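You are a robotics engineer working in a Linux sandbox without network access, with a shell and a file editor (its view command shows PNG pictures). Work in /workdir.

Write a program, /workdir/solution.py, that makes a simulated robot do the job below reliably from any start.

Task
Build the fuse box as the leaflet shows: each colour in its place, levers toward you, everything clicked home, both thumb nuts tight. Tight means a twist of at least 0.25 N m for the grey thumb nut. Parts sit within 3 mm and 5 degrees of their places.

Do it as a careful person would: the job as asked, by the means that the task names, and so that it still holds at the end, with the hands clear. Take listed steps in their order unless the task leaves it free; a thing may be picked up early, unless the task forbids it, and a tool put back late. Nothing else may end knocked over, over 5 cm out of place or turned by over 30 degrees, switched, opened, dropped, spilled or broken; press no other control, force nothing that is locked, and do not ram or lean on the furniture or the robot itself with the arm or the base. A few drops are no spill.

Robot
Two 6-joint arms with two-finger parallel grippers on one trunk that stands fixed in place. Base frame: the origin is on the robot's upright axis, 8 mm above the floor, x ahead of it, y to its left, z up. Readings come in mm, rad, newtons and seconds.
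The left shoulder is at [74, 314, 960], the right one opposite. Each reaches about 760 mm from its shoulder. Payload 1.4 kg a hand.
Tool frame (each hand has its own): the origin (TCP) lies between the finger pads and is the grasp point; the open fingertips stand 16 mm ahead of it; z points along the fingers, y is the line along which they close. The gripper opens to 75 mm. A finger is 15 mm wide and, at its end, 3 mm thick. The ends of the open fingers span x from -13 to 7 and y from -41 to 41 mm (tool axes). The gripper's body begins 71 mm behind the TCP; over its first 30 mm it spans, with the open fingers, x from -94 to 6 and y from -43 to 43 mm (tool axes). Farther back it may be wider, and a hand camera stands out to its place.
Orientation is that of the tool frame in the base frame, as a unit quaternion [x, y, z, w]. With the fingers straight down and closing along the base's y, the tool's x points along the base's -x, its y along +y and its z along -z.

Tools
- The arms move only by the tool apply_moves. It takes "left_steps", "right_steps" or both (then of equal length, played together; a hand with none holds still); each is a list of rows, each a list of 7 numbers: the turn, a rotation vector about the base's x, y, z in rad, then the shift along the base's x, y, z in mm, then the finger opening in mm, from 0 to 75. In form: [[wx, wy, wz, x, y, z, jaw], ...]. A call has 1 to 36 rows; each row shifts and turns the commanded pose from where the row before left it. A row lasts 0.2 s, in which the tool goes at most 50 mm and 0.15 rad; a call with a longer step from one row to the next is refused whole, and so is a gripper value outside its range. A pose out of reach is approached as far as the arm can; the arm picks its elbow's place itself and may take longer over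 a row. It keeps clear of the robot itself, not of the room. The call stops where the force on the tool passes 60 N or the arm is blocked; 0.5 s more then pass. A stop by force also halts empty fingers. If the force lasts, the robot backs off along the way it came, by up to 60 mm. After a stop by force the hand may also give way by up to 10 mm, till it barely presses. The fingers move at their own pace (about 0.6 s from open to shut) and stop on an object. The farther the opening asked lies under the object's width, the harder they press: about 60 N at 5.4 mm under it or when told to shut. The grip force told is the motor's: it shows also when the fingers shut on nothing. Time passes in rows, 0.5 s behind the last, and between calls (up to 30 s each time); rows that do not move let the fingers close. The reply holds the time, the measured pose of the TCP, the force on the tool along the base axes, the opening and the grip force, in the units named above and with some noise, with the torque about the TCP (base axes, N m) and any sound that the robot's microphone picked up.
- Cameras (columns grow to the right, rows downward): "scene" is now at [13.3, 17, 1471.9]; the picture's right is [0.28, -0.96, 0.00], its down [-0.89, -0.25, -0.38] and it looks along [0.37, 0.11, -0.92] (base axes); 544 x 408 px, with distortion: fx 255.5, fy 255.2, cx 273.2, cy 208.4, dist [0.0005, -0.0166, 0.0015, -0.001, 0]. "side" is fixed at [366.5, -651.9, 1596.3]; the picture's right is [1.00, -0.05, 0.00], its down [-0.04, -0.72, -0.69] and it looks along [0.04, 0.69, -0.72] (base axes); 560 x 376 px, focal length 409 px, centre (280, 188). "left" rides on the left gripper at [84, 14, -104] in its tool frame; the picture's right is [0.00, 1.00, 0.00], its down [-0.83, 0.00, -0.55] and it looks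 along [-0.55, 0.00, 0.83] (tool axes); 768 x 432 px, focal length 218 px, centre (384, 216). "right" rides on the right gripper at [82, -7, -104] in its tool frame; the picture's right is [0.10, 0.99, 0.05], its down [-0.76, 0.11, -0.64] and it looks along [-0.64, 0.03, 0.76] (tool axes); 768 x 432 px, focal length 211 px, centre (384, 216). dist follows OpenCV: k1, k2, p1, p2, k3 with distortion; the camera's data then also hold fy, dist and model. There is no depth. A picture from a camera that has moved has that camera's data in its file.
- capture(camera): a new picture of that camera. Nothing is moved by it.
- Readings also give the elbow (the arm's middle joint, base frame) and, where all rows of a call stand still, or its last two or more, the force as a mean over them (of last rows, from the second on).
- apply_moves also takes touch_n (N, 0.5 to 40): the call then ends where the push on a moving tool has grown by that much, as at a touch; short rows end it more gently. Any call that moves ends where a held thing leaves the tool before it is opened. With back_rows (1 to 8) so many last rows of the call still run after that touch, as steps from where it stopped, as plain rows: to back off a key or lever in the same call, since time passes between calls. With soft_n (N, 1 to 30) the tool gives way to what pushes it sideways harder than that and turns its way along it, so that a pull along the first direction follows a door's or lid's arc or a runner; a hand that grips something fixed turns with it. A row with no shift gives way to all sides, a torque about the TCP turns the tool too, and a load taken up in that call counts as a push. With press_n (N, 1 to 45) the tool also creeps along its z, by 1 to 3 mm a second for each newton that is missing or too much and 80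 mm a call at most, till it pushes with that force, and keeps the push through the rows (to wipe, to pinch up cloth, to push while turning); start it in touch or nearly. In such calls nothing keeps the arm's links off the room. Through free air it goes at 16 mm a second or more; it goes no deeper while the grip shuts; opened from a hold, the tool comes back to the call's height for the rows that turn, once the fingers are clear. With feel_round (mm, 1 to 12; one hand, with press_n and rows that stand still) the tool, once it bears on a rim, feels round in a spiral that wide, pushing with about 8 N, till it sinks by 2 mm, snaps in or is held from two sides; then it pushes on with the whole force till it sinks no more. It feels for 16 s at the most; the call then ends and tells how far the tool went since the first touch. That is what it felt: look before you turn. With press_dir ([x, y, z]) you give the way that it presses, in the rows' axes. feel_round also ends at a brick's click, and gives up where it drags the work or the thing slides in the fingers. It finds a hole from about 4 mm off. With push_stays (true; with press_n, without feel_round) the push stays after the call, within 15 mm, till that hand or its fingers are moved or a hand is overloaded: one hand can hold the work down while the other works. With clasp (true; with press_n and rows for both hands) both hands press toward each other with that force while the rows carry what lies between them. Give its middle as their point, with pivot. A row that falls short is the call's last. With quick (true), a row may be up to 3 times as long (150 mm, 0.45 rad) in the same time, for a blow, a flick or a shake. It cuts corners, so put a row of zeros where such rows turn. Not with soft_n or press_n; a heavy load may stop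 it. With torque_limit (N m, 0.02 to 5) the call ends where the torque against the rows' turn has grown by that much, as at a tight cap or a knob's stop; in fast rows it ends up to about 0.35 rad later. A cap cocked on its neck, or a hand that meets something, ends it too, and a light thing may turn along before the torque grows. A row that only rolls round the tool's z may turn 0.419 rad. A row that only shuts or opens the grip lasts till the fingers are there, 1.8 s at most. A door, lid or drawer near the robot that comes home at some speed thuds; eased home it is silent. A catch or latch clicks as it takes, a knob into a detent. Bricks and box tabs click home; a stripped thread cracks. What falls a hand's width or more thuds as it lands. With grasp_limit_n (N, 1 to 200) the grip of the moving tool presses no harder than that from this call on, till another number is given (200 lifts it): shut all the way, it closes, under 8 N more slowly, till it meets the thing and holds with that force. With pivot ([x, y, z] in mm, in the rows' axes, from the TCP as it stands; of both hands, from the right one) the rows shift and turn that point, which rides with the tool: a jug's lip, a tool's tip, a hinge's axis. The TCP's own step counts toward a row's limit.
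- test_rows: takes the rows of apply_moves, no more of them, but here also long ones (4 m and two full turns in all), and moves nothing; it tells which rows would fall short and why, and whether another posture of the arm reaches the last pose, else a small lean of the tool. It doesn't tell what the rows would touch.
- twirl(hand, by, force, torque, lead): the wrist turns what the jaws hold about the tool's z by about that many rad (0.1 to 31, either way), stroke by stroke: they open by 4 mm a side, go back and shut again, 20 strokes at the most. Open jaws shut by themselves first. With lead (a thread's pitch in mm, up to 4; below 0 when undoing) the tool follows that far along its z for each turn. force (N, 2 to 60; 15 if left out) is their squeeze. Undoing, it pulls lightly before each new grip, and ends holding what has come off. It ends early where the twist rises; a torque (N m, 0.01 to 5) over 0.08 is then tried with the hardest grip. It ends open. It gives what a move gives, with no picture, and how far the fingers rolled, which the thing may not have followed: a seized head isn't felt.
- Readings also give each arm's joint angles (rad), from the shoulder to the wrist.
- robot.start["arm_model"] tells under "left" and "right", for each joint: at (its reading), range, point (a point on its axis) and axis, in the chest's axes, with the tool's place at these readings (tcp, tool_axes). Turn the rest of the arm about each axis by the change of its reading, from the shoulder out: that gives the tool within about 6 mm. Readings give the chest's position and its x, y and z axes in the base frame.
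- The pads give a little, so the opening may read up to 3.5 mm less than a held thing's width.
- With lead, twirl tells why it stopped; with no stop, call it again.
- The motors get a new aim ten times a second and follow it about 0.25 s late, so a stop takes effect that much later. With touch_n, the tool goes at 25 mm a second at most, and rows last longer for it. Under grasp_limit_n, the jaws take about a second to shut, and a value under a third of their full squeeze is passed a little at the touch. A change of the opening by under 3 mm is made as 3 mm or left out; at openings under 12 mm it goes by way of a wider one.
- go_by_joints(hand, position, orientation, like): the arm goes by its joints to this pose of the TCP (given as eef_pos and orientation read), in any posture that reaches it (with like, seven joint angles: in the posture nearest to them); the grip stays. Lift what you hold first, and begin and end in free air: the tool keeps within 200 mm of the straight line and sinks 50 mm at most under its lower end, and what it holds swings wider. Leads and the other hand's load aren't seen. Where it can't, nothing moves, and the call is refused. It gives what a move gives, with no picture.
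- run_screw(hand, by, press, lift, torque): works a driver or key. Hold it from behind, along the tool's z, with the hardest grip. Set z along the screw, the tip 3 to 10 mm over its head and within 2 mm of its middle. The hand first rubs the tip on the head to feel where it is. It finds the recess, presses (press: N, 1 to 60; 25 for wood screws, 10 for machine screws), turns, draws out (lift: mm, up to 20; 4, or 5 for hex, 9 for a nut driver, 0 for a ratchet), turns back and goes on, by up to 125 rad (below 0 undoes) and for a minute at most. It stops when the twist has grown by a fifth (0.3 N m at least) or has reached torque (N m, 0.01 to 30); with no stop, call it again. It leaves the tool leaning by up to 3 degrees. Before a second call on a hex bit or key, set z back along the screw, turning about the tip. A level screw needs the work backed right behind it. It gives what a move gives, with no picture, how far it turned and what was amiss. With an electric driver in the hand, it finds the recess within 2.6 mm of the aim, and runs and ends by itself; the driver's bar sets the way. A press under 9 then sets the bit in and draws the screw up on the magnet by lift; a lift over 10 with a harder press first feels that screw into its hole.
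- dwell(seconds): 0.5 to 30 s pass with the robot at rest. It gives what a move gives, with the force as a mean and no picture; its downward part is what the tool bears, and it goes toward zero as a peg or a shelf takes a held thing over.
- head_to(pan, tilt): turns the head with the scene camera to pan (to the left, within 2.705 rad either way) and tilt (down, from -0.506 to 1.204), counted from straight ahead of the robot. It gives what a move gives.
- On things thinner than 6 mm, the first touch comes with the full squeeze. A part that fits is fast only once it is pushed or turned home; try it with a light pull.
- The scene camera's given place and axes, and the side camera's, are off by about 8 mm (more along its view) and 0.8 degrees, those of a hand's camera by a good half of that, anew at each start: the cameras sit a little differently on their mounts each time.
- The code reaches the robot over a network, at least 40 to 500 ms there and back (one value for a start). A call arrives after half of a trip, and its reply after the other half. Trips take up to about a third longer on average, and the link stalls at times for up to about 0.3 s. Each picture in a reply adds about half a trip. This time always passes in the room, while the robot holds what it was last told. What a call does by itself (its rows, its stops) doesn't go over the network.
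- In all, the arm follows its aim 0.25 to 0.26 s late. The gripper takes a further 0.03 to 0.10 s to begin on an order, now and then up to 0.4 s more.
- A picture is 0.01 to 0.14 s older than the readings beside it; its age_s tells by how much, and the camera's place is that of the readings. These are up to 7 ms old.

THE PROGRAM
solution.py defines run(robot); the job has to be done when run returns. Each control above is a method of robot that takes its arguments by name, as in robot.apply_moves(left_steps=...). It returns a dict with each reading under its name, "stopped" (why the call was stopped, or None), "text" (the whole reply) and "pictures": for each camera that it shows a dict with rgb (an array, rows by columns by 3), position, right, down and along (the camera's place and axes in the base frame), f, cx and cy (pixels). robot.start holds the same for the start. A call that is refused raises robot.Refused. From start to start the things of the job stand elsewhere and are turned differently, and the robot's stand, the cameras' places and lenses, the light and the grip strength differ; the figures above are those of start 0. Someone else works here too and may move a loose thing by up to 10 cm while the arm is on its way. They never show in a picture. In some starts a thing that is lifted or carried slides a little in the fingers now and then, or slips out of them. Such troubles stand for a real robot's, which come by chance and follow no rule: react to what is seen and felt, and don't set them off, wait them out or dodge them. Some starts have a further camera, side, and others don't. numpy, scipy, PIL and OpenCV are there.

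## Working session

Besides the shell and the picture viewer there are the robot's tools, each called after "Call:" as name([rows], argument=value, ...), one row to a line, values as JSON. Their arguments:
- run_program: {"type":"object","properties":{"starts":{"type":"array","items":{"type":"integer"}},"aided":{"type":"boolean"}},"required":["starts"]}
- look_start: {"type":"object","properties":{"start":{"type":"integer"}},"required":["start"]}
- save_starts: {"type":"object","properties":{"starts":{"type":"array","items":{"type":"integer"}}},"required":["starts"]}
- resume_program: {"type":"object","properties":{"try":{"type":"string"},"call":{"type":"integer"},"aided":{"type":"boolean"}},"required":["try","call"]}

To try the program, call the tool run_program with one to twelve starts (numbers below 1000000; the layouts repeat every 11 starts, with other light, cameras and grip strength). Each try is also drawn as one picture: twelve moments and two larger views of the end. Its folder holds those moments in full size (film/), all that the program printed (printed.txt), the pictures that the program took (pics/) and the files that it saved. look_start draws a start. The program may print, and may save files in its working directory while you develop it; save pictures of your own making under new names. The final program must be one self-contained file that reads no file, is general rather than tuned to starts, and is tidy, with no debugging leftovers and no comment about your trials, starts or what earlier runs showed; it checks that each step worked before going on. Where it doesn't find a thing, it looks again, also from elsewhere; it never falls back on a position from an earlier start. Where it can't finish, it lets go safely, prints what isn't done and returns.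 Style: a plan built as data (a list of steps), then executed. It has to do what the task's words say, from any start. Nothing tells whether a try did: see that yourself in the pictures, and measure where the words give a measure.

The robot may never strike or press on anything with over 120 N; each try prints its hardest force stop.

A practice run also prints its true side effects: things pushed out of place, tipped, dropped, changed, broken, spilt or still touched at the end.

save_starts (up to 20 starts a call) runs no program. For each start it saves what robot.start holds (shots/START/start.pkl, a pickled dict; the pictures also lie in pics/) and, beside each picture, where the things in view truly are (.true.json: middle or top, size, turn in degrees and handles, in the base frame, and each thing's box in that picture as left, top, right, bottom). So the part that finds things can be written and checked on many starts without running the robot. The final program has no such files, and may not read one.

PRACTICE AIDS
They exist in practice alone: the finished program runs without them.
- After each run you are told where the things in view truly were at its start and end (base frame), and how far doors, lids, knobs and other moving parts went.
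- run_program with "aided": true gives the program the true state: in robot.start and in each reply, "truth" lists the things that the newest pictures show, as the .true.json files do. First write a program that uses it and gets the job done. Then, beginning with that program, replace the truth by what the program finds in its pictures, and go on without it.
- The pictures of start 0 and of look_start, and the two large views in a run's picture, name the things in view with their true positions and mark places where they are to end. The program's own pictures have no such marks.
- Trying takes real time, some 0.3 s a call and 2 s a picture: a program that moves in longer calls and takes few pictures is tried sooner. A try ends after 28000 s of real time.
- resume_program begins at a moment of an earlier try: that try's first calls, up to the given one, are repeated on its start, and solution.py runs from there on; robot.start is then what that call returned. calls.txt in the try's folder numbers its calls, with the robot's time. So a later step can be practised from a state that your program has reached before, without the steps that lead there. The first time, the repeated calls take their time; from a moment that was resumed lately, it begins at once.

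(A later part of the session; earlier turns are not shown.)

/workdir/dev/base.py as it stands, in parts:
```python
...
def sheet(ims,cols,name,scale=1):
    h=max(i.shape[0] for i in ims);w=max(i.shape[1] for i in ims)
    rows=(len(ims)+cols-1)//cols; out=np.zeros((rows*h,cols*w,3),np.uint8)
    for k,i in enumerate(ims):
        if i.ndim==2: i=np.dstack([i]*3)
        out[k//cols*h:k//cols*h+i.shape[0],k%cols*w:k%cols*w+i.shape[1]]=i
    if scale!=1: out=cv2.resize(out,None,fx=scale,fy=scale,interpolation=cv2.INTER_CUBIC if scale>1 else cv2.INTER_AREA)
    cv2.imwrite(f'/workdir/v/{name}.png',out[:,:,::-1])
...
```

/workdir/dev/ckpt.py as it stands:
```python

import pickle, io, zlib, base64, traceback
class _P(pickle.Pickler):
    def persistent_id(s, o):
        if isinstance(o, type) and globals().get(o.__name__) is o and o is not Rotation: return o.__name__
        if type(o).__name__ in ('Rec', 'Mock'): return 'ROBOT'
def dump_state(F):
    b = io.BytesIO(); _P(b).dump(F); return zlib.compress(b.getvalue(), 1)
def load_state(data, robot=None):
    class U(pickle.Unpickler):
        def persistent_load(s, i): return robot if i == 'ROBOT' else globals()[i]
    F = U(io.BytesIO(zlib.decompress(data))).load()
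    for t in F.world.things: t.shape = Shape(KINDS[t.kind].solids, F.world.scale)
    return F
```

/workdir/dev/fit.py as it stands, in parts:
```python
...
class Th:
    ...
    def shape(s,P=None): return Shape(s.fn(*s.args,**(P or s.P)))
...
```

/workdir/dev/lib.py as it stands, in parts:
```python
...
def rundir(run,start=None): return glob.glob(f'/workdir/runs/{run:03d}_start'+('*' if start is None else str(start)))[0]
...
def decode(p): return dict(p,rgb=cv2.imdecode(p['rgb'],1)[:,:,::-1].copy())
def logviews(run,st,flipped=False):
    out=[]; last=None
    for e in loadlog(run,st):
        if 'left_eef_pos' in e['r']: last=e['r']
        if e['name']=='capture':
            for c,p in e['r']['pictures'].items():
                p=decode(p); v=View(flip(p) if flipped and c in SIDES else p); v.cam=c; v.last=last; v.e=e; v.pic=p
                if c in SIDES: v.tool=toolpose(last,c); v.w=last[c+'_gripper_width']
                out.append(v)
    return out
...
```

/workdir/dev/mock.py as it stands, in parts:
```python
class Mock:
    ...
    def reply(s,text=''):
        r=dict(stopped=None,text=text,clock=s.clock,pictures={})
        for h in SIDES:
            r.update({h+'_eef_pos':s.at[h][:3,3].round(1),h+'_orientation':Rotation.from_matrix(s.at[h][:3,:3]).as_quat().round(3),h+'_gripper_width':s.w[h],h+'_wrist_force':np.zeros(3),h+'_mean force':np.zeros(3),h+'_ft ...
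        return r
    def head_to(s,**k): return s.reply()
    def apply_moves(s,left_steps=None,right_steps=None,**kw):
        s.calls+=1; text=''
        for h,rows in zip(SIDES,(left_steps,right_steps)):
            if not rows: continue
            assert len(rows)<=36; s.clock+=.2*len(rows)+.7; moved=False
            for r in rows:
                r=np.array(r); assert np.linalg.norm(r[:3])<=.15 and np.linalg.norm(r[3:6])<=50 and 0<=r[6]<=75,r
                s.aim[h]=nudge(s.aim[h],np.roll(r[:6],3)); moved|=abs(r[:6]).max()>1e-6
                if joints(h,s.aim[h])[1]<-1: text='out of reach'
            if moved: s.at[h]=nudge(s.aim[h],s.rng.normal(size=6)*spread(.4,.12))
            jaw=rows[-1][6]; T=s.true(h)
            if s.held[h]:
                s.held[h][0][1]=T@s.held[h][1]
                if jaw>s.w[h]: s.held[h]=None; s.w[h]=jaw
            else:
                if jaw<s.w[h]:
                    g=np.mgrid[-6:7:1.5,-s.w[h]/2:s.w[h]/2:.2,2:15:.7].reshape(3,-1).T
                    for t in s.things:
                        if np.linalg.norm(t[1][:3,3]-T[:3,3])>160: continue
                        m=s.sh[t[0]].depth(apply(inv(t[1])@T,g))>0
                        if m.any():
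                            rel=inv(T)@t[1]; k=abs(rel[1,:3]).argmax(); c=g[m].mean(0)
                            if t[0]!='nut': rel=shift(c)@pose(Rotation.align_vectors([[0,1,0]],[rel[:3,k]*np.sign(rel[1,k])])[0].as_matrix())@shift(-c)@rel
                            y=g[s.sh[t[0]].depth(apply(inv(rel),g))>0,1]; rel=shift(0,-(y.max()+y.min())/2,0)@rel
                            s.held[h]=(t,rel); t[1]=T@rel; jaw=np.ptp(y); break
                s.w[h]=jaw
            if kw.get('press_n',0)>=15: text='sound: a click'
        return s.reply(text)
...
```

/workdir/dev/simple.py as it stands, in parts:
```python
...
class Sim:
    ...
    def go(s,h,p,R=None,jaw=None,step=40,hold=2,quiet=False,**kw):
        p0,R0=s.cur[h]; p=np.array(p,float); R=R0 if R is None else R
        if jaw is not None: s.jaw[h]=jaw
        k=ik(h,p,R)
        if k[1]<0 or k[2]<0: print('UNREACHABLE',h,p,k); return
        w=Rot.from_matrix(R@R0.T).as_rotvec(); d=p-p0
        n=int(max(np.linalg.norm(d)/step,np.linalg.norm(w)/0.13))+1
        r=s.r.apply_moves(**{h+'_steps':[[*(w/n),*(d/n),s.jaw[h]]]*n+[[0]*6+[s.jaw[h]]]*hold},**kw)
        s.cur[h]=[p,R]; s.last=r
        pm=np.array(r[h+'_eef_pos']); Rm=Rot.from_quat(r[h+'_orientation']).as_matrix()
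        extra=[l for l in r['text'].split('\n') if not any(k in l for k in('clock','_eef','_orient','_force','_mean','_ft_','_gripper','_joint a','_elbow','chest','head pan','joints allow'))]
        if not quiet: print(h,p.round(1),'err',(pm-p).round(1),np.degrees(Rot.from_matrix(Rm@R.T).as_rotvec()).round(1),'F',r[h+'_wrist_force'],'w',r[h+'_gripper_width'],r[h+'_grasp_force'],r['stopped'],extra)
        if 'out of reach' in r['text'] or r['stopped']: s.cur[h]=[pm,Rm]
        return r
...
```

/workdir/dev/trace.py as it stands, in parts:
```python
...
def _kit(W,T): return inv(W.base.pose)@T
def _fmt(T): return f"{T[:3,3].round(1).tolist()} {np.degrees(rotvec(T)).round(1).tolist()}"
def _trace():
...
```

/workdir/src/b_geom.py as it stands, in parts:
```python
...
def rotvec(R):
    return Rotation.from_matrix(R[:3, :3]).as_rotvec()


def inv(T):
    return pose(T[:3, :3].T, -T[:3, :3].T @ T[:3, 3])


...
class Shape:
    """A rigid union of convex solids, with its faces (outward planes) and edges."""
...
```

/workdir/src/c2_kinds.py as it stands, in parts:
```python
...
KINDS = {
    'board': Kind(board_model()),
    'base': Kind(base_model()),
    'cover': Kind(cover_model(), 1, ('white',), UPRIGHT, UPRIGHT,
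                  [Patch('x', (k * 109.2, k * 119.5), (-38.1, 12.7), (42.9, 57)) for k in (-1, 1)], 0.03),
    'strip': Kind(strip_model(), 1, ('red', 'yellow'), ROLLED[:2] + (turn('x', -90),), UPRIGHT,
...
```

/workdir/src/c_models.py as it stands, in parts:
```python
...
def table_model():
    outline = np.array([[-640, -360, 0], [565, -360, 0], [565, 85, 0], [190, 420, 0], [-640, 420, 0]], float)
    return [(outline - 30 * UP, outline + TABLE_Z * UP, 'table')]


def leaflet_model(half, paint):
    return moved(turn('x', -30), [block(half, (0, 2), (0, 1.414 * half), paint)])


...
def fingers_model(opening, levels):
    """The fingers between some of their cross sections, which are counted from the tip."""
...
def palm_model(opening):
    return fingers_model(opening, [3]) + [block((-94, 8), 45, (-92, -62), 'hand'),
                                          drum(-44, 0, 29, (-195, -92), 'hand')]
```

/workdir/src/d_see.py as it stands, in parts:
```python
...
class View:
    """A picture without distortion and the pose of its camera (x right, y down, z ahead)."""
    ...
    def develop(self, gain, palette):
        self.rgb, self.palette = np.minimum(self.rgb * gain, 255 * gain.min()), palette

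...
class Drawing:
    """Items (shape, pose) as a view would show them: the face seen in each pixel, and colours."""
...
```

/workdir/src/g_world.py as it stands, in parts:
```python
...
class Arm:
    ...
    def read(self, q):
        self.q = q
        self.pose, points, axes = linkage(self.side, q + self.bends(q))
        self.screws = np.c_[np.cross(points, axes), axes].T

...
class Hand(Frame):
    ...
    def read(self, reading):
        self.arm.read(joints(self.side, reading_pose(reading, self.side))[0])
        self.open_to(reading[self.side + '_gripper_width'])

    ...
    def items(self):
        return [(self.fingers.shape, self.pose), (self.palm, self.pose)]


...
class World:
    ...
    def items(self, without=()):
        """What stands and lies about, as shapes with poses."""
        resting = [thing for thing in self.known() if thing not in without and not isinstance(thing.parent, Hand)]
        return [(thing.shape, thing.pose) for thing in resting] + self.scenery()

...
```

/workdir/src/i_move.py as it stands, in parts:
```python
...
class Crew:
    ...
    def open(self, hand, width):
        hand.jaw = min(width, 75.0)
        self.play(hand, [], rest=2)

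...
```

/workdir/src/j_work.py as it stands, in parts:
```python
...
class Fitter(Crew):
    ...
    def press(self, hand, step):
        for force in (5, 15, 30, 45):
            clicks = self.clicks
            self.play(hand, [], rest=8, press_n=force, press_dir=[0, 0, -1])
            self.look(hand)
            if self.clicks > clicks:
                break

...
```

```bash
cd /workdir && cat >> dev/lib.py <<'E'
exec(open('/workdir/dev/ckpt.py').read())
def fmt(T): return f"{T[:3,3].round(1).tolist()} {np.degrees(rotvec(T)).round(1).tolist()}"
def ck(run,st,n): return load_state(open(glob.glob(rundir(run,st)+f'/ck{n:04d}_*')[0],'rb').read())
def extra_text(r):
    return ' | '.join(l for l in r['text'].split('\n') if l and l!='taken' and not l.startswith(('left_','right_','clock','chest','head pan')))
def calls(L,a,b,name=None):
    for e in L:
        if not a<=e['n']<=b: continue
        r=e['r']; kw=e['kw']
        if e['name']=='capture':
            s=''
            if name: s=' '.join(f"{t['centre']} y{t['yaw']:.0f} t{t['tilt']} {t['foot_top_z']}" for t in r.get('truth',[]) if name in t['name']).replace('.0','')
            if 'things' in e:
                B=inv(e['things'][1][1]); s+=''.join(f" | {k} {fmt(B@T)} {n} {u:.2f}" for k,T,n,u,h in e['things'] if h)+f" base {e['things'][1][3]:.2f}"
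            print(e['n'],'cap',kw['camera'][0],s); continue
        h=kw.get('hand') or ('left' if 'left_steps' in kw else 'right'); rows=np.array(kw.get(h+'_steps',[[0]*7]),float)
        print(e['n'],h[0],len(rows),rows[:,3:6].sum(0).round(1).tolist(),{k:v for k,v in kw.items() if 'steps' not in k and k!='press_dir'} or '','->',np.array(r[h+'_eef_pos']).tolist(),'F',np.round(r.get(h+'_mean force',r[h+'_wrist_force'])).astype(int).tolist(),'w',r[h+'_gripper_width'],extra_text(r)[:170])
def eview(e):
    c=e['kw']['camera']; v=View(decode(e['r']['pictures'][c]))
    if 'cam' in e: v.pose=e['cam']; v.develop(e['gain'],e['palette'])
    return v
@cache
def kshape(k,s): return Shape(KINDS[k].solids,s)
def eitems(e):
    B=e['things'][0][1]
    return [(kshape(k,e['scale']),T) for k,T,*_ in e['things']]+[(Shape(fingers_model(w,range(3))+palm_model(w)),T) for T,w in e['hands'].values()]+[(Shape(table_model()),B),(Shape(leaflet_model(208,'white')),B@e['leaflet'])]
def show(L,ns,name='a',win=(234,20,534,220),s=2,mode='side',cols=None):
    ims=[]; D={e['n']:e for e in L}
    for n in ns:
        e=D[n]; v=eview(e); x0,y0,x1,y1=win or (0,0,*v.size)
        up=lambda a:np.ascontiguousarray(cv2.resize(np.clip(a,0,255).astype(np.uint8),None,fx=s,fy=s,interpolation=cv2.INTER_CUBIC)[::-1,::-1])
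        im=up(v.rgb[y0:y1,x0:x1]); more=[]
        if 'things' in e and mode!='raw':
            d=Drawing(v,eitems(e),(np.array([x0,y0]),np.array([x1,y1])),fine=max(int(s),1))
            if mode=='side': more=[up(d.rgb)]
            else:
                f=d.face[::-1,::-1]; m=(f!=np.roll(f,1,0))|(f!=np.roll(f,1,1)); m&=(np.add.outer(np.arange(len(m)),np.arange(m.shape[1]))%3==0); im[m]=(255,0,255)
        cv2.putText(im,str(n),(3,14),0,.5,(255,0,0),1); ims+=[im]+more
    sheet(ims,cols or 2,name)
E
cat > dev/q.py <<'E'
exec(open('/workdir/dev/lib.py').read()); exec(sys.argv[1])
E
cat > /workdir/q <<'E'
#!/bin/bash
OMP_NUM_THREADS=1 python3 /workdir/dev/q.py "$1"
E
chmod +x q; ./q "L=loadlog(10); calls(L,42,104,'earth')"
```

```text
42 r 21 [227.8, 326.4, -172.7]  -> [483.4, -196.0, 799.2] F [-1, 1, 0] w 19.6 right joints allow a turn about the tool's z of: [3.316, -0.698]
43 cap r [483, -197, 761] y83 t0 [754, 768] base 0.50
44 r 2 [0.3, -0.4, -5.4]  -> [483.7, -197.8, 794.2] F [-3, 0, 1] w 19.6 right joints allow a turn about the tool's z of: [3.316, -0.698]
45 r 2 [-0.1, 1.1, -0.9]  -> [484.4, -196.1, 792.7] F [-4, 0, 0] w 19.6 right joints allow a turn about the tool's z of: [3.316, -0.698]
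46 cap r [483, -197, 761] y83 t0 [754, 768] base 0.42
47 r 2 [-0.7, 0.2, -0.0]  -> [483.3, -196.2, 792.3] F [2, 1, -1] w 19.6 right joints allow a turn about the tool's z of: [3.316, -0.698]
48 r 4 [0.1, 0.0, -18.1]  -> [484.9, -194.3, 774.9] F [0, 0, 0] w 19.6 right joints allow a turn about the tool's z of: [3.316, -0.698]
49 cap r [483, -197, 761] y83 t0 [754, 768] base 0.34
50 r 2 [-1.1, -0.5, -0.0]  -> [483.7, -194.4, 774.1] F [1, 1, 1] w 19.6 right joints allow a turn about the tool's z of: [3.316, -0.698]
51 r 2 [-0.5, -0.4, 0.4]  -> [482.0, -196.1, 773.9] F [4, 1, -1] w 19.6 right joints allow a turn about the tool's z of: [3.316, -0.698]
52 r 2 [0.6, 0.7, 0.5]  -> [482.8, -195.1, 774.9] F [5, 0, -2] w 19.6 right joints allow a turn about the tool's z of: [3.316, -0.698]
53 r 2 [0.0, 0.0, 0.0]  -> [482.6, -195.2, 774.7] F [1, 0, 0] w 10.6 right joints allow a turn about the tool's z of: [3.316, -0.698]
54 r 3 [-0.0, -0.0, 3.0]  -> [482.5, -196.2, 776.5] F [0, 0, -1] w 10.6 right joints allow a turn about the tool's z of: [3.316, -0.698]
55 r 2 [-0.0, -0.0, 4.0]  -> [482.7, -195.3, 779.9] F [0, 0, -2] w 10.6 right joints allow a turn about the tool's z of: [3.316, -0.698]
56 cap r [482, -197, 766] y83 t0 [758, 773] | earth bar [213.9, -60.3, 2.3] [-0.5, 0.2, -14.8] 162 0.23 base 0.33
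57 r 10 [-31.4, 216.6, 31.7]  -> [449.4, 23.7, 816.3] F [-6, -5, 0] w 10.6 right joints allow a turn about the tool's z of: [3.142, -1.047]
58 cap r [451, 18, 802] y98 t1 [794, 809] | earth bar [-2.8, -62.5, 37.9] [0.1, 0.0, 0.5] 163 0.17 base 0.44
59 r 2 [2.6, -2.3, -1.8]  -> [452.0, 19.7, 814.4] F [1, 1, 0] w 10.6 right joints allow a turn about the tool's z of: [3.142, -1.047]
60 r 2 [0.1, 0.1, -8.1]  -> [453.4, 20.2, 806.3] F [-1, 0, 0] w 10.6 right joints allow a turn about the tool's z of: [3.142, -1.047]
61 cap r [455, 15, 792] y97 t1 [784, 800] | earth bar [0.3, -59.3, 28.0] [-0.0, 0.0, 0.0] 162 0.19 base 0.43
62 cap r [455, 15, 792] y97 t1 [784, 800] | earth bar [0.2, -59.3, 28.0] [-0.0, -0.0, 0.0] 162 0.19 base 0.46
63 r 2 [-0.5, 0.1, -0.2]  -> [452.4, 18.9, 804.0] F [2, 1, 0] w 10.6 right joints allow a turn about the tool's z of: [3.142, -1.047]
64 r 2 [0.3, 1.0, 1.3]  -> [453.7, 20.7, 806.6] F [0, -1, 0] w 10.6 right joints allow a turn about the tool's z of: [3.142, -1.047]
65 r 2 [-0.6, -0.2, -0.4]  -> [452.3, 20.6, 805.0] F [2, 2, -1] w 10.6 right joints allow a turn about the tool's z of: [3.142, -1.047]
66 r 2 [0.4, -0.1, 0.6]  -> [453.9, 20.3, 806.6] F [-4, -2, 0] w 10.6 right joints allow a turn about the tool's z of: [3.142, -1.047]
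67 r 2 [-0.7, 0.1, -0.4]  -> [452.7, 20.4, 805.6] F [-2, -2, -1] w 10.6 right joints allow a turn about the tool's z of: [3.142, -1.047]
68 cap r [454, 15, 791] y97 t1 [783, 799] | earth bar [1.1, -59.8, 26.8] [-0.1, -0.2, -0.3] 162 0.20 base 0.47
69 r 5 [0.1, 0.1, -10.1]  -> [452.9, 20.7, 796.6] F [-5, -4, 0] w 10.6 right joints allow a turn about the tool's z of: [3.142, -1.047]
70 cap r [454, 15, 782] y97 t1 [774, 790] | earth bar [0.7, -59.8, 17.9] [0.0, 0.0, -0.4] 149 0.18 base 0.47
71 r 8 [0.0, 0.0, 0.0] {'press_n': 5} -> [452.8, 20.5, 794.2] F [1, 1, 6] w 10.6 right joints allow a turn about the tool's z of: [3.142, -1.047]
72 cap r [454, 16, 781] y97 t0 [773, 788] | earth bar [0.3, -59.5, 16.5] [0.0, 0.1, -0.4] 150 0.18 base 0.48
73 r 8 [0.0, 0.0, 0.0] {'press_n': 15} -> [452.0, 20.8, 791.5] F [-1, -1, 14] w 10.6 right joints allow a turn about the tool's z of: [3.142, -1.047] | heard: snap
74 cap r [454, 16, 780] y97 t0 [772, 787] | earth bar [0.0, -59.6, 15.3] [0.2, 0.2, -0.4] 148 0.18 base 0.44
75 r 8 [0.0, 0.0, 0.0] {'press_n': 30} -> [450.3, 20.0, 787.2] F [-2, -2, 27] w 10.6 right joints allow a turn about the tool's z of: [3.142, -1.047]
76 cap r [454, 16, 780] y97 t0 [772, 787] | earth bar [0.6, -61.4, 11.1] [-0.1, -0.1, -0.4] 138 0.10 base 0.07
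77 r 8 [0.0, 0.0, 0.0] {'press_n': 45} -> [448.4, 18.3, 779.2] F [-2, -3, 41] w 10.6 right joints allow a turn about the tool's z of: [3.142, -1.047]
78 cap r [455, 16, 780] y97 t0 [772, 787] | earth bar [2.2, -63.5, 3.2] [-0.8, -0.4, -0.5] 76 0.04 base 0.05
79 r 2 [0.0, 0.0, 0.0]  -> [451.7, 22.3, 778.8] F [0, 0, 41] w 19.6 right joints allow a turn about the tool's z of: [3.142, -1.047] | stops so far: 1, the hardest at 70 N | stopped in row 1 (right hand): the force on the tool passed its 
80 r 5 [-0.5, -1.6, 33.5]  -> [448.7, 19.4, 801.9] F [-3, -3, -1] w 19.6 right joints allow a turn about the tool's z of: [3.142, -1.047] | stops so far: 1, the hardest at 70 N
81 cap r [454, 16, 780] y97 t0 [773, 787] | earth bar [3.7, -63.3, 23.5] [-1.0, -1.0, -0.1] 157 0.08 base 0.45
82 r 2 [2.2, 3.3, 11.7]  -> [448.7, 21.1, 812.5] F [4, 2, -1] w 19.6 right joints allow a turn about the tool's z of: [3.142, -1.047] | stops so far: 1, the hardest at 70 N
83 r 2 [2.3, 1.9, 2.2]  -> [451.8, 22.0, 815.3] F [2, 2, 0] w 19.6 right joints allow a turn about the tool's z of: [3.142, -1.047] | stops so far: 1, the hardest at 70 N
84 r 2 [0.1, 0.1, -8.9]  -> [452.0, 22.6, 807.0] F [-4, -3, 0] w 19.6 right joints allow a turn about the tool's z of: [3.142, -1.047] | stops so far: 1, the hardest at 70 N
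85 cap r [454, 16, 780] y97 t0 [773, 787] | earth bar [0.7, -59.3, 27.5] [0.2, 0.9, -0.4] 160 0.26 base 0.47
86 r 2 [-0.6, 0.6, 0.1]  -> [452.2, 23.7, 807.7] F [-4, -3, 0] w 19.6 right joints allow a turn about the tool's z of: [3.142, -1.047] | stops so far: 1, the hardest at 70 N
87 r 2 [-0.6, -0.1, -0.4]  -> [451.2, 23.4, 806.8] F [1, 0, 1] w 19.6 right joints allow a turn about the tool's z of: [3.142, -1.047] | stops so far: 1, the hardest at 70 N
88 cap r [454, 16, 780] y97 t0 [773, 787] | earth bar [0.4, -60.2, 26.8] [-0.1, 0.4, -0.3] 164 0.22 base 0.47
89 r 2 [0.0, 0.4, 0.6]  -> [451.2, 23.7, 807.6] F [-4, -3, 0] w 19.6 right joints allow a turn about the tool's z of: [3.142, -1.047] | stops so far: 1, the hardest at 70 N
90 cap r [454, 16, 780] y97 t0 [773, 787] | earth bar [0.1, -59.8, 27.2] [-0.2, 0.3, 0.0] 165 0.21 base 0.49
91 r 5 [0.1, 0.1, -10.5]  -> [451.8, 23.5, 797.9] F [0, 0, 1] w 19.6 right joints allow a turn about the tool's z of: [3.142, -1.047] | stops so far: 1, the hardest at 70 N
92 cap r [454, 16, 780] y97 t0 [773, 787] | earth bar [0.2, -59.5, 17.5] [-0.3, -0.0, -0.1] 155 0.27 base 0.46
93 r 8 [0.0, 0.0, 0.0] {'press_n': 5} -> [451.7, 23.7, 780.7] F [-1, -1, 3] w 19.6 right joints allow a turn about the tool's z of: [3.142, -1.047] | stops so far: 1, the hardest at 70 N
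94 cap r [454, 16, 780] y97 t0 [773, 787] | earth bar [0.2, -59.6, 0.6] [-0.3, -0.0, -0.0] 0 0.00 base 0.42
95 r 8 [0.0, 0.0, 0.0] {'press_n': 15} -> [451.4, 23.1, 777.9] F [-1, -1, 15] w 19.6 right joints allow a turn about the tool's z of: [3.142, -1.047] | stops so far: 1, the hardest at 70 N
96 cap r [454, 16, 780] y97 t0 [773, 787] | earth bar [0.1, -59.4, 0.0] [-0.1, -0.0, -0.0] 0 0.00 base 0.42
97 r 8 [0.0, 0.0, 0.0] {'press_n': 30} -> [449.1, 21.6, 773.4] F [-3, -2, 28] w 19.6 right joints allow a turn about the tool's z of: [3.142, -1.047] | stops so far: 1, the hardest at 70 N
98 cap r [454, 16, 780] y97 t0 [773, 787] | earth bar [1.5, -61.8, -4.9] [-0.5, -0.3, -0.0] 13 0.02 base 0.08
99 r 8 [0.0, 0.0, 0.0] {'press_n': 45} -> [447.7, 19.6, 765.7] F [-4, -4, 41] w 19.6 right joints allow a turn about the tool's z of: [3.142, -1.047] | stops so far: 1, the hardest at 70 N
100 cap r [454, 16, 780] y97 t0 [773, 787] | earth bar [3.3, -63.6, -12.5] [-1.1, -0.8, -0.1] 0 0.00 base 0.07
101 r 2 [0.0, 0.0, 0.0]  -> [450.2, 21.0, 765.8] F [-5, -4, 45] w 27.5 right joints allow a turn about the tool's z of: [3.142, -1.047] | stops so far: 1, the hardest at 70 N
102 r 5 [-0.3, -0.3, 39.3]  -> [453.9, 24.8, 780.2] F [-6, -6, 5] w 27.9 right joints allow a turn about the tool's z of: [3.142, -1.047] | stops so far: 1, the hardest at 70 N
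103 cap r [455, 16, 780] y97 t0 [773, 787] base 0.42
104 r 23 [-188.2, -543.2, 166.9]  -> [262.7, -520.3, 939.0] F [2, -3, 0] w 28.6 right joints allow a turn about the tool's z of: [2.094, -2.094] | stops so far: 1, the hardest at 70 N
```

```bash
cd /workdir && sed -i "s/l.startswith(('left_','right_','clock','chest','head pan'))/l.startswith(('left','right','clock','chest','head pan','stops so far'))/" dev/lib.py && ./q "L=loadlog(10); calls(L,105,141,'residual'); calls(L,226,250,'twenty'); show(L,[106,115,123,126,130,137],win=(184,20,584,260),s=1.5)" | cut -c1-200
```

```text
105 l 16 [376.0, -178.6, -161.1]  -> [613.3, 342.0, 814.3] F [-7, -1, 0] w 50.6 
106 cap l [647, 361, 770] y98 t90 [754, 787] base 0.00
107 l 2 [2.3, -1.6, -9.5]  -> [616.0, 340.9, 804.7] F [-6, 1, 0] w 50.6 
108 cap l [647, 361, 770] y98 t90 [754, 787] base 0.00
109 l 2 [-0.0, -2.5, -1.0]  -> [616.1, 338.1, 802.1] F [-10, 0, 1] w 50.6 
110 l 3 [0.0, 0.0, -14.1]  -> [616.3, 338.6, 789.3] F [0, 1, 2] w 50.6 
111 cap l [647, 361, 770] y98 t90 [754, 787] base 0.00
112 l 2 [0.0, 0.0, 0.0]  -> [616.4, 338.3, 789.1] F [3, 0, 2] w 41.4 
113 l 3 [-0.0, -0.0, 3.0]  -> [616.4, 338.5, 789.8] F [4, 1, -2] w 41.4 
114 l 3 [-0.0, -0.0, 12.0]  -> [609.8, 337.5, 796.4] F [4, 1, -4] w 41.4 
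115 cap l [639, 360, 776] y2 t90 [757, 794] | switch [-282.2, 172.8, 19.7] [122.4, 6.3, -124.1] 147 0.27 base 0.00
116 l 34 [-260.5, -294.0, -8.3]  -> [355.9, 44.1, 793.0] F [-1, 0, -2] w 41.4 
117 cap l [335, 14, 768] y-124 t91 [749, 787] | switch [-44.7, -195.7, 13.4] [-22.6, 88.8, 24.5] 146 0.25 base 0.09
118 l 2 [-0.5, -5.0, -5.0]  -> [355.3, 39.8, 787.1] F [-3, 1, -1] w 41.4 
119 l 2 [0.0, -1.3, 0.2]  -> [354.5, 38.1, 786.9] F [1, 0, -1] w 41.4 
120 l 4 [-0.0, 0.0, -4.3]  -> [354.3, 38.2, 785.7] F [5, -2, 2] w 41.4 
121 l 2 [0.0, 0.0, 0.0]  -> [354.0, 38.6, 785.0] F [2, -1, 1] w 50.4 
122 l 4 [-0.0, 0.0, 23.1]  -> [353.6, 37.4, 805.6] F [-1, 1, -1] w 50.4 
123 cap l [334, 9, 762] y-51 t90 [745, 779] base 0.03
124 l 35 [-123.7, 491.0, 165.6]  -> [230.0, 527.0, 973.5] F [2, 3, 1] w 50.4 
125 r 19 [89.6, 519.3, -163.3]  -> [357.8, -4.5, 779.2] F [-3, -5, 7] w 51.3 
126 cap r [330, 14, 762] y123 t90 [745, 779] base 0.11
127 r 3 [-15.0, 2.9, 20.8]  -> [339.1, -0.0, 796.7] F [4, 1, -1] w 51.5 
128 r 2 [2.1, -1.2, 4.9]  -> [340.3, 0.2, 802.4] F [3, 0, -1] w 51.5 
129 r 2 [0.7, -1.0, -0.1]  -> [341.0, -0.6, 802.3] F [1, 0, -1] w 51.5 
130 cap r [324, 21, 762] y-65 t90 [745, 779] base 0.06
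131 r 2 [2.3, -1.6, -0.0]  -> [342.4, -2.3, 803.0] F [0, 1, -1] w 51.5 
132 r 2 [0.8, -0.3, -0.3]  -> [343.6, -2.6, 802.9] F [-1, 0, -1] w 51.5 
133 r 3 [-0.0, -0.0, -10.1]  -> [343.6, -1.5, 794.8] F [-2, -3, 3] w 51.5 
134 cap r [324, 21, 762] y-81 t90 [745, 779] base 0.10
135 r 2 [-0.3, -0.6, -1.7]  -> [343.1, -1.3, 794.5] F [-2, -1, 3] w 51.5 
136 r 2 [0.0, -0.9, -1.4]  -> [342.9, -1.2, 794.4] F [0, 0, 5] w 51.5 
137 r 2 [0.1, -1.0, -1.3]  -> [342.8, -1.3, 793.9] F [-3, -2, 5] w 51.5 
138 r 2 [0.0, 0.0, 0.0]  -> [344.5, -2.8, 789.8] F [-1, -2, 2] w 0.0 
139 r 2 [0.0, 0.0, 0.0]  -> [343.8, -3.9, 788.7] F [1, 0, 0] w 51.5 
140 r 27 [5.8, 3.8, -9.6]  -> [349.4, -0.2, 778.8] F [1, 1, -1] w 51.5 
141 cap r [308, 25, 762] y-76 t90 [745, 779] base 0.17
226 cap l [536, 300, 788] y72 t0 [754, 823] [395, 377, 799] y-17 t0 [764, 833] | red [-366.6, -72.0, 8.1] [0.3, 0.2, 65.5] 215 0.33 | switch [494.6, -331.9, 140.5] [-51.9, -14.2, -140.4] 0 0.00 base 0
227 l 18 [115.0, -302.0, 15.7]  -> [510.4, 76.9, 839.5] F [0, 0, 1] w 41.4 
228 cap l [536, 300, 788] y72 t0 [754, 823] [507, 74, 814] y-82 t0 [779, 849] | red [-51.1, -3.7, 22.1] [-0.0, -0.0, -1.2] 202 0.34 | switch [485.1, -347.8, 140.3] [-52.4, -13.6, -141.7] 0 0.00 base 0
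229 l 2 [3.7, -2.8, -0.2]  -> [513.7, 74.2, 838.1] F [-8, 4, -1] w 41.4 
230 l 2 [0.0, -0.0, -7.1]  -> [512.5, 74.1, 831.3] F [3, -1, 0] w 41.4 
231 cap l [536, 300, 788] y72 t0 [754, 823] [510, 72, 806] y-81 t1 [770, 841] | red [-48.8, -1.6, 13.9] [-0.2, 0.0, -0.5] 209 0.33 | switch [482.4, -351.9, 140.1] [-52.6, -13.4, -142.1] 0 0.00 base 0.
232 l 2 [0.8, 2.4, 0.1]  -> [513.2, 76.3, 830.9] F [2, -1, 0] w 41.4 
233 cap l [536, 300, 788] y72 t0 [754, 823] [510, 72, 805] y-81 t1 [770, 840] | red [-49.4, -1.7, 13.2] [-0.5, -0.1, -0.5] 208 0.34 | switch [481.2, -353.7, 139.9] [-52.6, -13.3, -142.3] 0 0.00 base 0
234 l 2 [0.7, 1.9, 0.7]  -> [514.3, 77.3, 830.3] F [-2, 1, -1] w 41.4 
235 l 2 [0.0, 0.5, 0.8]  -> [514.5, 78.1, 830.6] F [0, -1, -2] w 41.4 
236 l 2 [-0.1, 0.0, 0.6]  -> [514.1, 78.2, 831.5] F [4, -2, 0] w 41.4 
237 cap l [536, 300, 788] y72 t0 [754, 823] [511, 75, 805] y-80 t1 [771, 840] | red [-52.5, 1.0, 13.8] [0.3, 0.5, 0.0] 206 0.34 | switch [480.7, -354.7, 139.8] [-52.7, -13.3, -142.4] 0 0.00 base 0.28
238 l 4 [0.0, -0.0, -7.8]  -> [515.0, 77.6, 826.1] F [1, 0, 1] w 41.4 
239 cap l [536, 300, 788] y72 t0 [754, 823] [512, 75, 800] y-80 t1 [765, 835] | red [-51.7, 2.0, 8.6] [0.4, 0.3, 0.0] 207 0.36 | switch [480.2, -355.5, 139.6] [-52.7, -13.2, -142.4] 0 0.00 base 0.28
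240 l 8 [0.0, 0.0, 0.0] {'press_n': 5} -> [514.0, 78.0, 823.9] F [2, -1, 6] w 41.4 
241 cap l [536, 300, 788] y72 t0 [754, 823] [511, 75, 799] y-80 t0 [764, 834] | red [-51.9, 1.0, 7.4] [0.2, 0.3, 0.0] 205 0.38 | switch [479.9, -356.0, 139.5] [-52.8, -13.2, -142.5] 0 0.00 base 0.29
242 l 8 [0.0, 0.0, 0.0] {'press_n': 15} -> [513.2, 78.2, 822.4] F [3, -1, 15] w 41.4 
243 cap l [536, 300, 788] y72 t0 [754, 823] [511, 75, 799] y-80 t0 [765, 834] | red [-51.9, 0.9, 7.4] [0.4, 0.0, 0.2] 208 0.36 | switch [479.8, -356.4, 139.4] [-52.8, -13.2, -142.5] 0 0.00 base 0.27
244 l 8 [0.0, 0.0, 0.0] {'press_n': 30} -> [510.8, 79.0, 817.3] F [0, 2, 26] w 41.4 
245 cap l [536, 300, 788] y72 t0 [754, 823] [511, 76, 799] y-80 t0 [765, 834] | red [-53.6, -2.1, 2.3] [-0.3, 0.1, 0.4] 206 0.33 | switch [479.7, -356.4, 139.4] [-52.8, -13.2, -142.5] 0 0.00 base 0.14
246 l 8 [0.0, 0.0, 0.0] {'press_n': 45} -> [509.2, 79.7, 810.6] F [1, 2, 41] w 41.4 
247 cap l [536, 300, 788] y72 t0 [754, 823] [511, 76, 799] y-80 t0 [764, 834] | red [-55.2, -5.0, -4.1] [-0.7, 0.4, 0.2] 168 0.38 | switch [479.5, -356.7, 139.3] [-52.8, -13.2, -142.5] 0 0.00 base 0.2
248 l 2 [0.0, 0.0, 0.0]  -> [512.4, 79.5, 809.3] F [0, 3, 44] w 50.4 
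249 l 4 [-0.0, 0.0, 27.0]  -> [516.3, 77.8, 820.0] F [-6, 4, 17] w 50.4 
250 cap l [536, 300, 788] y72 t0 [754, 823] [512, 75, 799] y-80 t0 [765, 834] | switch [479.4, -357.1, 139.2] [-52.8, -13.2, -142.6] 0 0.00 base 0.27Traceback (most recent call last):
  File "/workdir/dev/q.py", line 1, in <module>
    exec(open('/workdir/dev/lib.py').read()); exec(sys.argv[1])
                                              ~~~~^^^^^^^^^^^^^
  File "<string>", line 1, in <module>
  File "<string>", line 64, in show
  File "<string>", line 53, in eview
KeyError: 'camera'
```

```bash
cd /workdir && ./q "L=loadlog(10); show(L,[106,115,123,126,237,241],win=(214,50,554,270),s=2,cols=2)" | cut -c1-200
```

```text
(no output)
```

View /workdir/v/a.png

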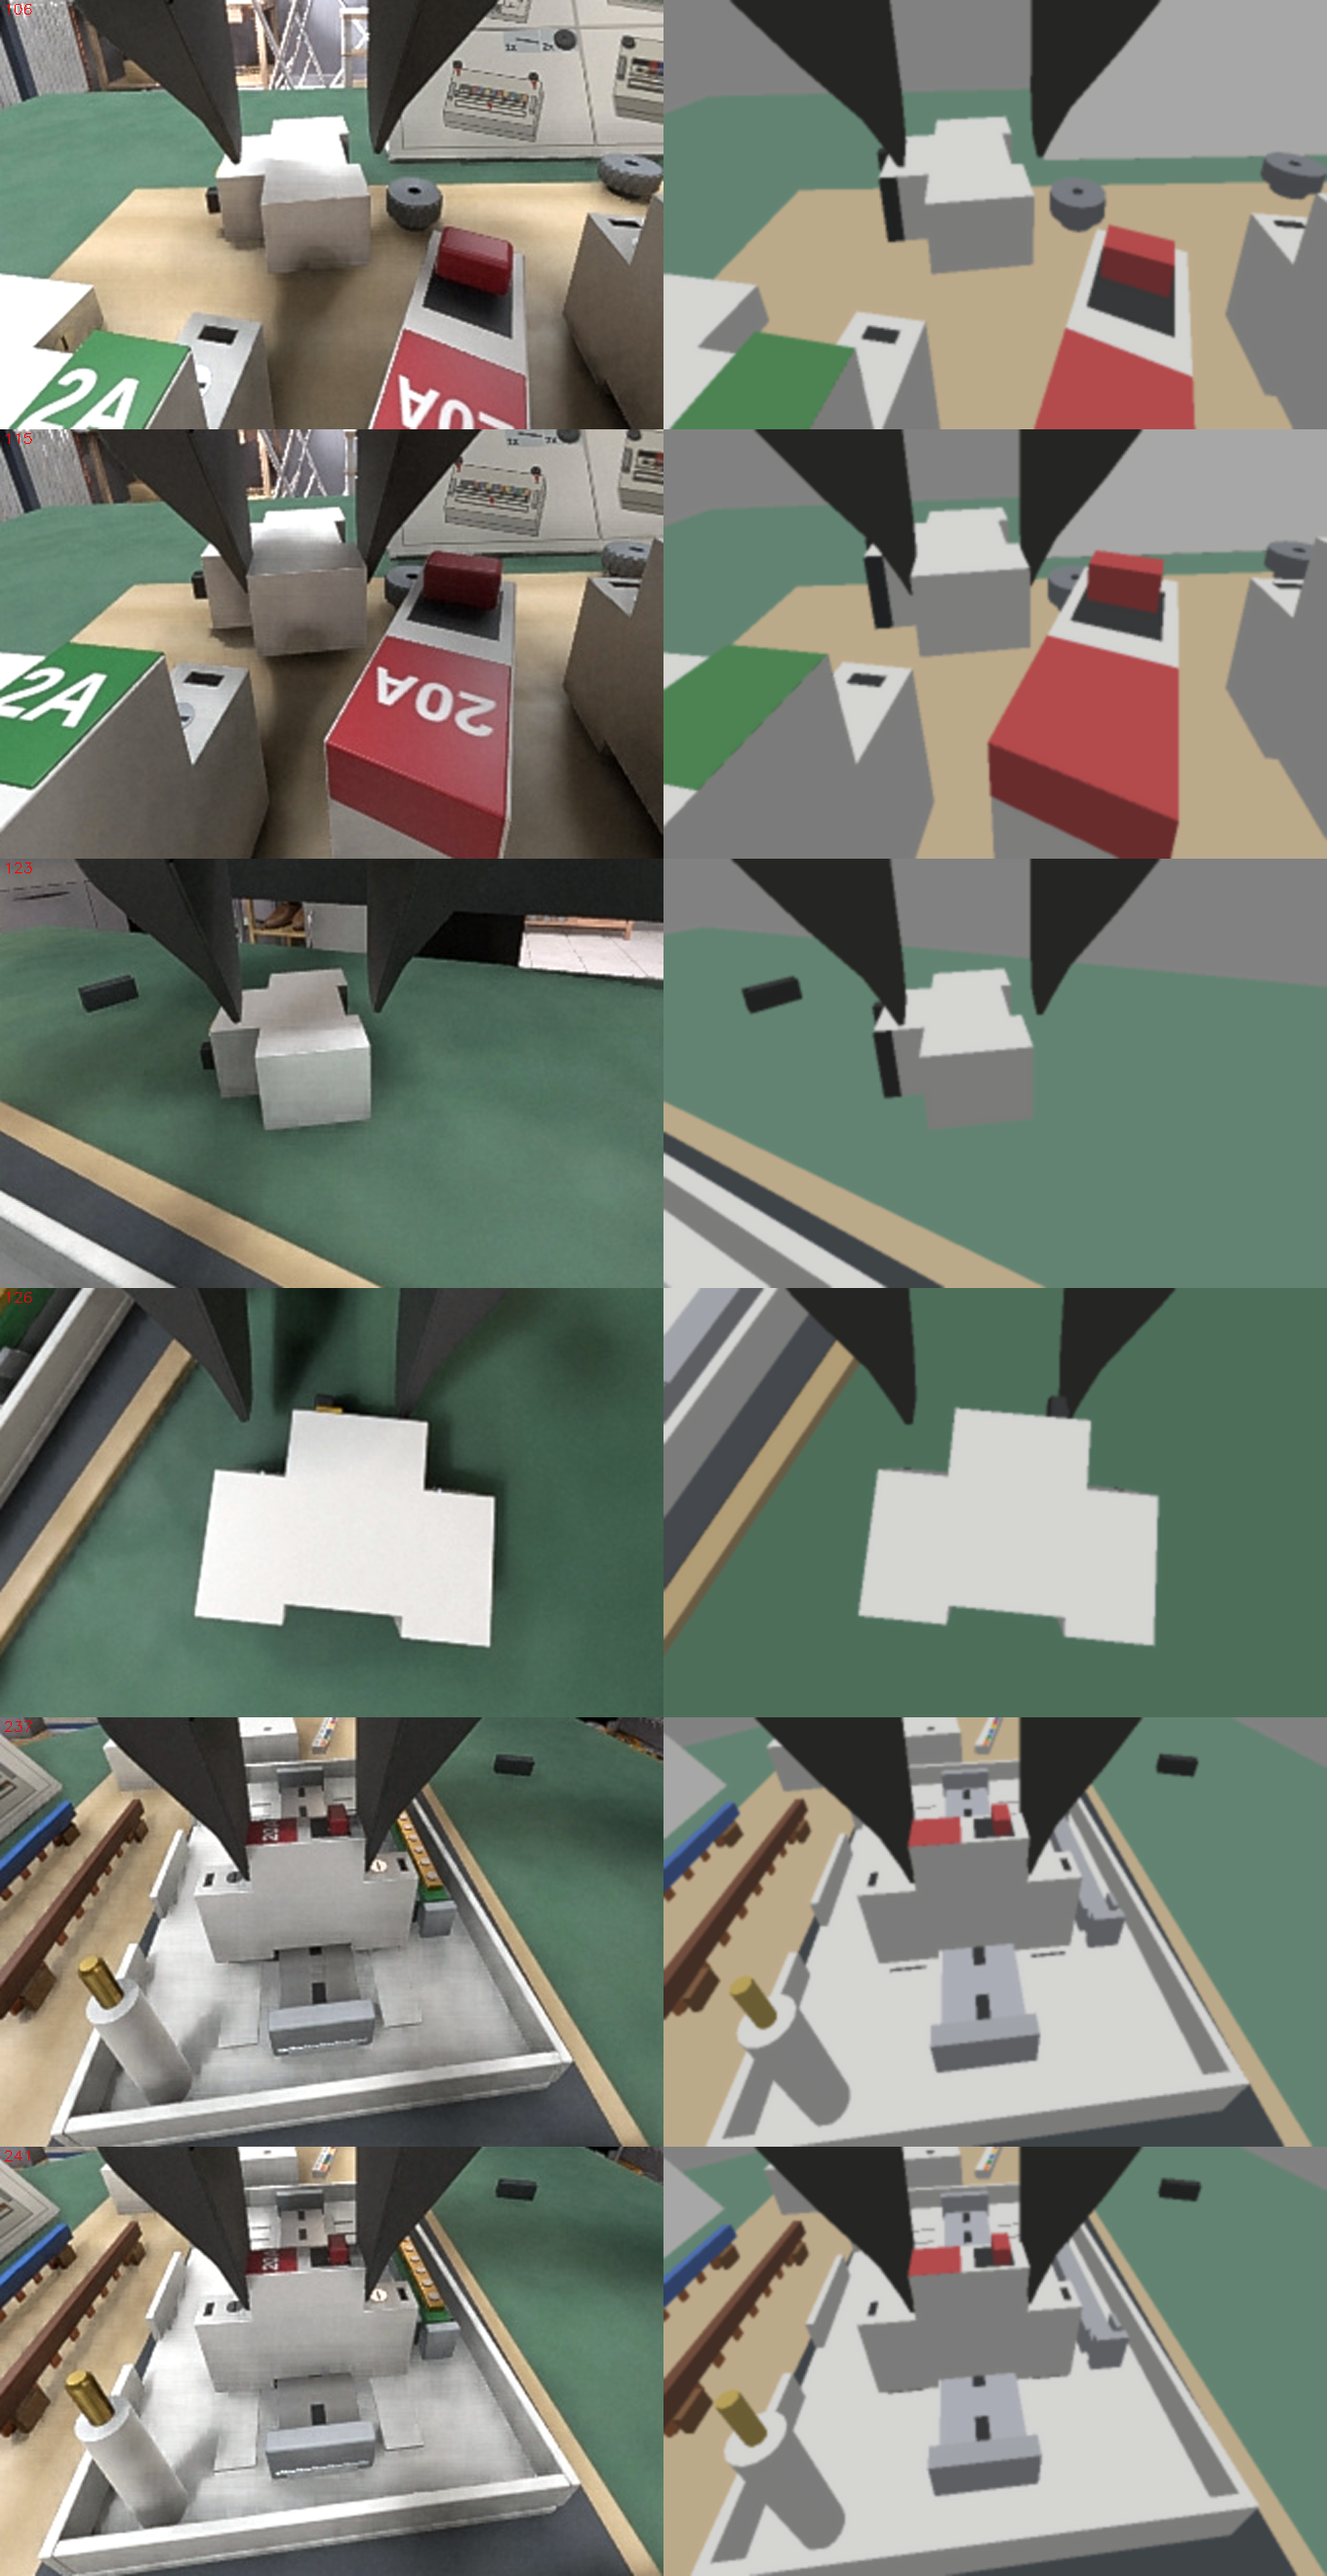

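```bash
cd /workdir && cat >> dev/lib.py <<'E'
def moves(L,name,tol=1.6):
    last=[]
    for e in L:
        if e['name']!='capture': continue
        for t in e['r'].get('truth',[]):
            if name in t['name'] and not any(np.abs(np.array(t['centre'])-c).max()<tol for c in last):
                last.append(t['centre']); print(e['n'],t['centre'],t['yaw'],t['tilt'],t['foot_top_z'])
def sounds(L): print([(e['n'],extra_text(e['r'])[:60]) for e in L if extra_text(e['r'])])
E
./q "L=loadlog(10); moves(L,'earth'); sounds(L[1:]); calls(L,268,304,'xx'); moves(L,'sixteen',5)" | cut -c1-170 | sed 's/| switch.*base/base/'; ls runs/010_start4/pics | wc -l
```

```text
3 [483.0, -197.0, 761.0] 83.0 0 [754.0, 768.0]
56 [482.0, -197.0, 766.0] 83.0 0 [758.0, 773.0]
58 [451.0, 18.0, 802.0] 98.0 1 [794.0, 809.0]
61 [455.0, 15.0, 792.0] 97.0 1 [784.0, 800.0]
70 [454.0, 15.0, 782.0] 97.0 1 [774.0, 790.0]
74 [454.0, 16.0, 780.0] 97.0 0 [772.0, 787.0]
106 [462.0, 7.0, 780.0] 100.0 0 [773.0, 787.0]
292 [464.0, 6.0, 780.0] 100.0 0 [773.0, 787.0]
337 [465.0, 4.0, 780.0] 100.0 0 [773.0, 787.0]
[(73, 'heard: snap'), (79, 'stopped in row 1 (right hand): the force on the tool passed '), (175, 'stopped in row 3 (right hand): the force on the tool passed '), (303, '
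268 l 11 [87.0, -175.0, 34.7]  -> [520.7, 55.4, 855.5] F [-1, 0, 1] w 41.4 
269 cap l  | blue [-24.2, 4.2, 34.5] [1.3, -0.2, -0.5] 191 0.31 base 0.30
270 l 3 [-3.4, 4.8, 28.5]  -> [517.6, 61.8, 878.9] F [0, -1, -2] w 41.4 
271 l 2 [-0.5, -1.2, 7.4]  -> [519.1, 61.8, 889.0] F [6, -2, 0] w 41.4 
272 l 2 [-1.9, -1.2, -1.7]  -> [517.2, 60.9, 885.6] F [4, -2, -1] w 41.4 
273 l 7 [0.2, -0.1, -50.4]  -> [516.6, 59.8, 845.8] F [2, 1, 13] w 41.4 
274 cap l  | blue [-29.8, 0.4, 26.7] [-0.2, -0.7, 0.1] 170 0.35 base 0.25
275 l 2 [-1.1, 3.1, -11.3]  -> [515.4, 60.8, 843.7] F [-1, 4, 24] w 41.4 
276 l 2 [-0.2, 2.1, -9.2]  -> [514.9, 60.9, 838.2] F [-7, 6, 27] w 41.4 
277 l 2 [0.3, 2.0, -4.2]  -> [513.9, 61.8, 835.4] F [-4, 5, 31] w 41.4 
278 l 2 [1.2, 1.2, -1.7]  -> [513.7, 61.2, 835.3] F [-4, 5, 31] w 41.4 
279 l 2 [1.3, 1.8, -1.6]  -> [514.2, 61.6, 835.0] F [-4, 4, 33] w 41.4 
280 l 2 [0.9, 1.4, -1.3]  -> [514.2, 61.1, 834.6] F [-4, 6, 33] w 41.4 
281 l 2 [0.9, 1.9, -1.0]  -> [514.6, 61.1, 834.2] F [-8, 6, 35] w 41.4 
282 l 2 [0.5, 1.9, -0.6]  -> [514.6, 61.0, 834.5] F [-2, 4, 34] w 41.4 
283 cap l  | blue [-31.1, -1.3, 14.9] [-0.3, -0.7, -0.1] 155 0.28 base 0.06
284 l 2 [0.5, 2.3, -0.7]  -> [514.8, 61.0, 834.2] F [-2, 4, 37] w 41.4 
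285 l 2 [0.5, 2.1, -0.5]  -> [515.5, 60.8, 834.1] F [-9, 5, 34] w 41.4 
286 l 2 [-0.1, 2.3, -0.5]  -> [515.3, 60.6, 834.3] F [-3, 4, 34] w 41.4 
287 l 2 [0.1, 2.5, -0.6]  -> [516.0, 60.4, 834.2] F [-6, 4, 34] w 41.4 
288 l 2 [-0.5, 2.7, -0.5]  -> [516.2, 60.8, 834.1] F [-6, 4, 34] w 41.4 
289 l 2 [-0.7, 2.3, -0.4]  -> [516.5, 61.4, 834.1] F [-3, 1, 36] w 41.4 
290 l 2 [-1.0, 1.8, -0.4]  -> [516.2, 61.3, 834.3] F [-2, 1, 35] w 41.4 
291 l 2 [-0.7, 1.9, -0.6]  -> [517.0, 61.9, 834.1] F [0, -1, 35] w 41.4 
292 cap l  | blue [-31.6, 1.4, 14.5] [0.2, -0.5, -0.0] 156 0.28 base 0.06
293 l 4 [0.0, -0.0, -8.4]  -> [517.5, 61.8, 832.1] F [-8, 3, 43] w 41.4 
294 cap l  | blue [-31.5, 1.9, 12.5] [0.2, -0.5, 0.1] 169 0.25 base 0.06
295 l 8 [0.0, 0.0, 0.0] {'press_n': 5} -> [522.6, 64.7, 845.6] F [-4, -2, 17] w 41.4 
296 cap l  | blue [-31.0, 6.2, 27.5] [2.0, 0.8, -1.5] 179 0.26 base 0.25
297 l 8 [0.0, 0.0, 0.0] {'press_n': 15} -> [522.8, 64.8, 844.5] F [-2, -3, 15] w 41.4 
298 cap l  | blue [-31.3, 6.1, 27.3] [2.0, 0.8, -1.4] 179 0.26 base 0.25
299 l 8 [0.0, 0.0, 0.0] {'press_n': 30} -> [519.9, 66.4, 837.1] F [-3, -2, 26] w 41.4 
300 cap l  | blue [-33.6, 2.5, 19.5] [1.3, 0.8, -1.2] 169 0.25 base 0.16
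301 l 8 [0.0, 0.0, 0.0] {'press_n': 45} -> [518.6, 65.3, 832.5] F [-1, 2, 42] w 41.4 
302 cap l  | blue [-32.1, 0.3, 14.4] [0.3, -0.3, -0.7] 161 0.24 base 0.13
303 l 2 [0.0, 0.0, 0.0]  -> [523.9, 61.5, 839.5] F [-3, 4, 45] w 50.4 stopped in row 1 (left hand): the force on the tool passed its limit at 63 N (the readings are from 
304 l 7 [-5.0, 1.9, 44.4]  -> [513.6, 68.5, 873.2] F [7, -2, 1] w 50.4 
3 [436.0, 228.0, 788.0] -65.0 0 [754.0, 822.0]
3 [439.0, 174.0, 788.0] 111.0 0 [754.0, 822.0]
3 [556.0, 242.0, 788.0] 88.0 0 [754.0, 822.0]
269 [519.0, 49.0, 826.0] -81.0 1 [790.0, 861.0]
269 [449.0, 150.0, 778.0] 113.0 58 [753.0, 803.0]
274 [515.0, 55.0, 818.0] -80.0 1 [784.0, 853.0]
296 [520.0, 55.0, 819.0] -82.0 3 [783.0, 854.0]
327 [516.0, 76.0, 786.0] 102.0 114 [765.0, 808.0]
335 [518.0, 74.0, 792.0] 115.0 90 [784.0, 800.0]
340 [520.0, 68.0, 792.0] 174.0 90 [784.0, 801.0]
224
```

```bash
cd /workdir && ./q "
L=loadlog(10)
out=[]
for e in L:
    if e['name']=='capture' and 'things' in e and 100<e['n']<215:
        T=[t[1] for t in e['things'] if t[0]=='switch']
        if T:
            eye=apply(inv(T[0]),e['cam'][:3,3])-[0,0,64]; out.append((unit(eye)[2],e['n'],np.linalg.norm(eye),e,T[0]))
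out.sort(key=lambda o:-o[0]); print([(round(o[0],2),o[1],round(o[2])) for o in out[:8]])
ims=[]
for o in out[:4]:
    v=eview(o[3]); u,w=v.project(apply(o[4],[0,0,50])).astype(int); r=int(60*v.f/o[2])
    ims.append(cv2.resize(v.rgb[max(w-r,0):w+r,max(u-r,0):u+r].astype(np.uint8)[::-1,::-1],(450,450),interpolation=cv2.INTER_CUBIC))
sheet(ims,4,'a')
"
```

```text
[(np.float64(0.97), 177, 141), (np.float64(0.97), 183, 135), (np.float64(0.94), 180, 138), (np.float64(0.91), 141, 143), (np.float64(0.77), 189, 160), (np.float64(0.06), 212, 160), (np.float64(0.06), 208, 160), (np.float64(0.05), 206, 170)]
```

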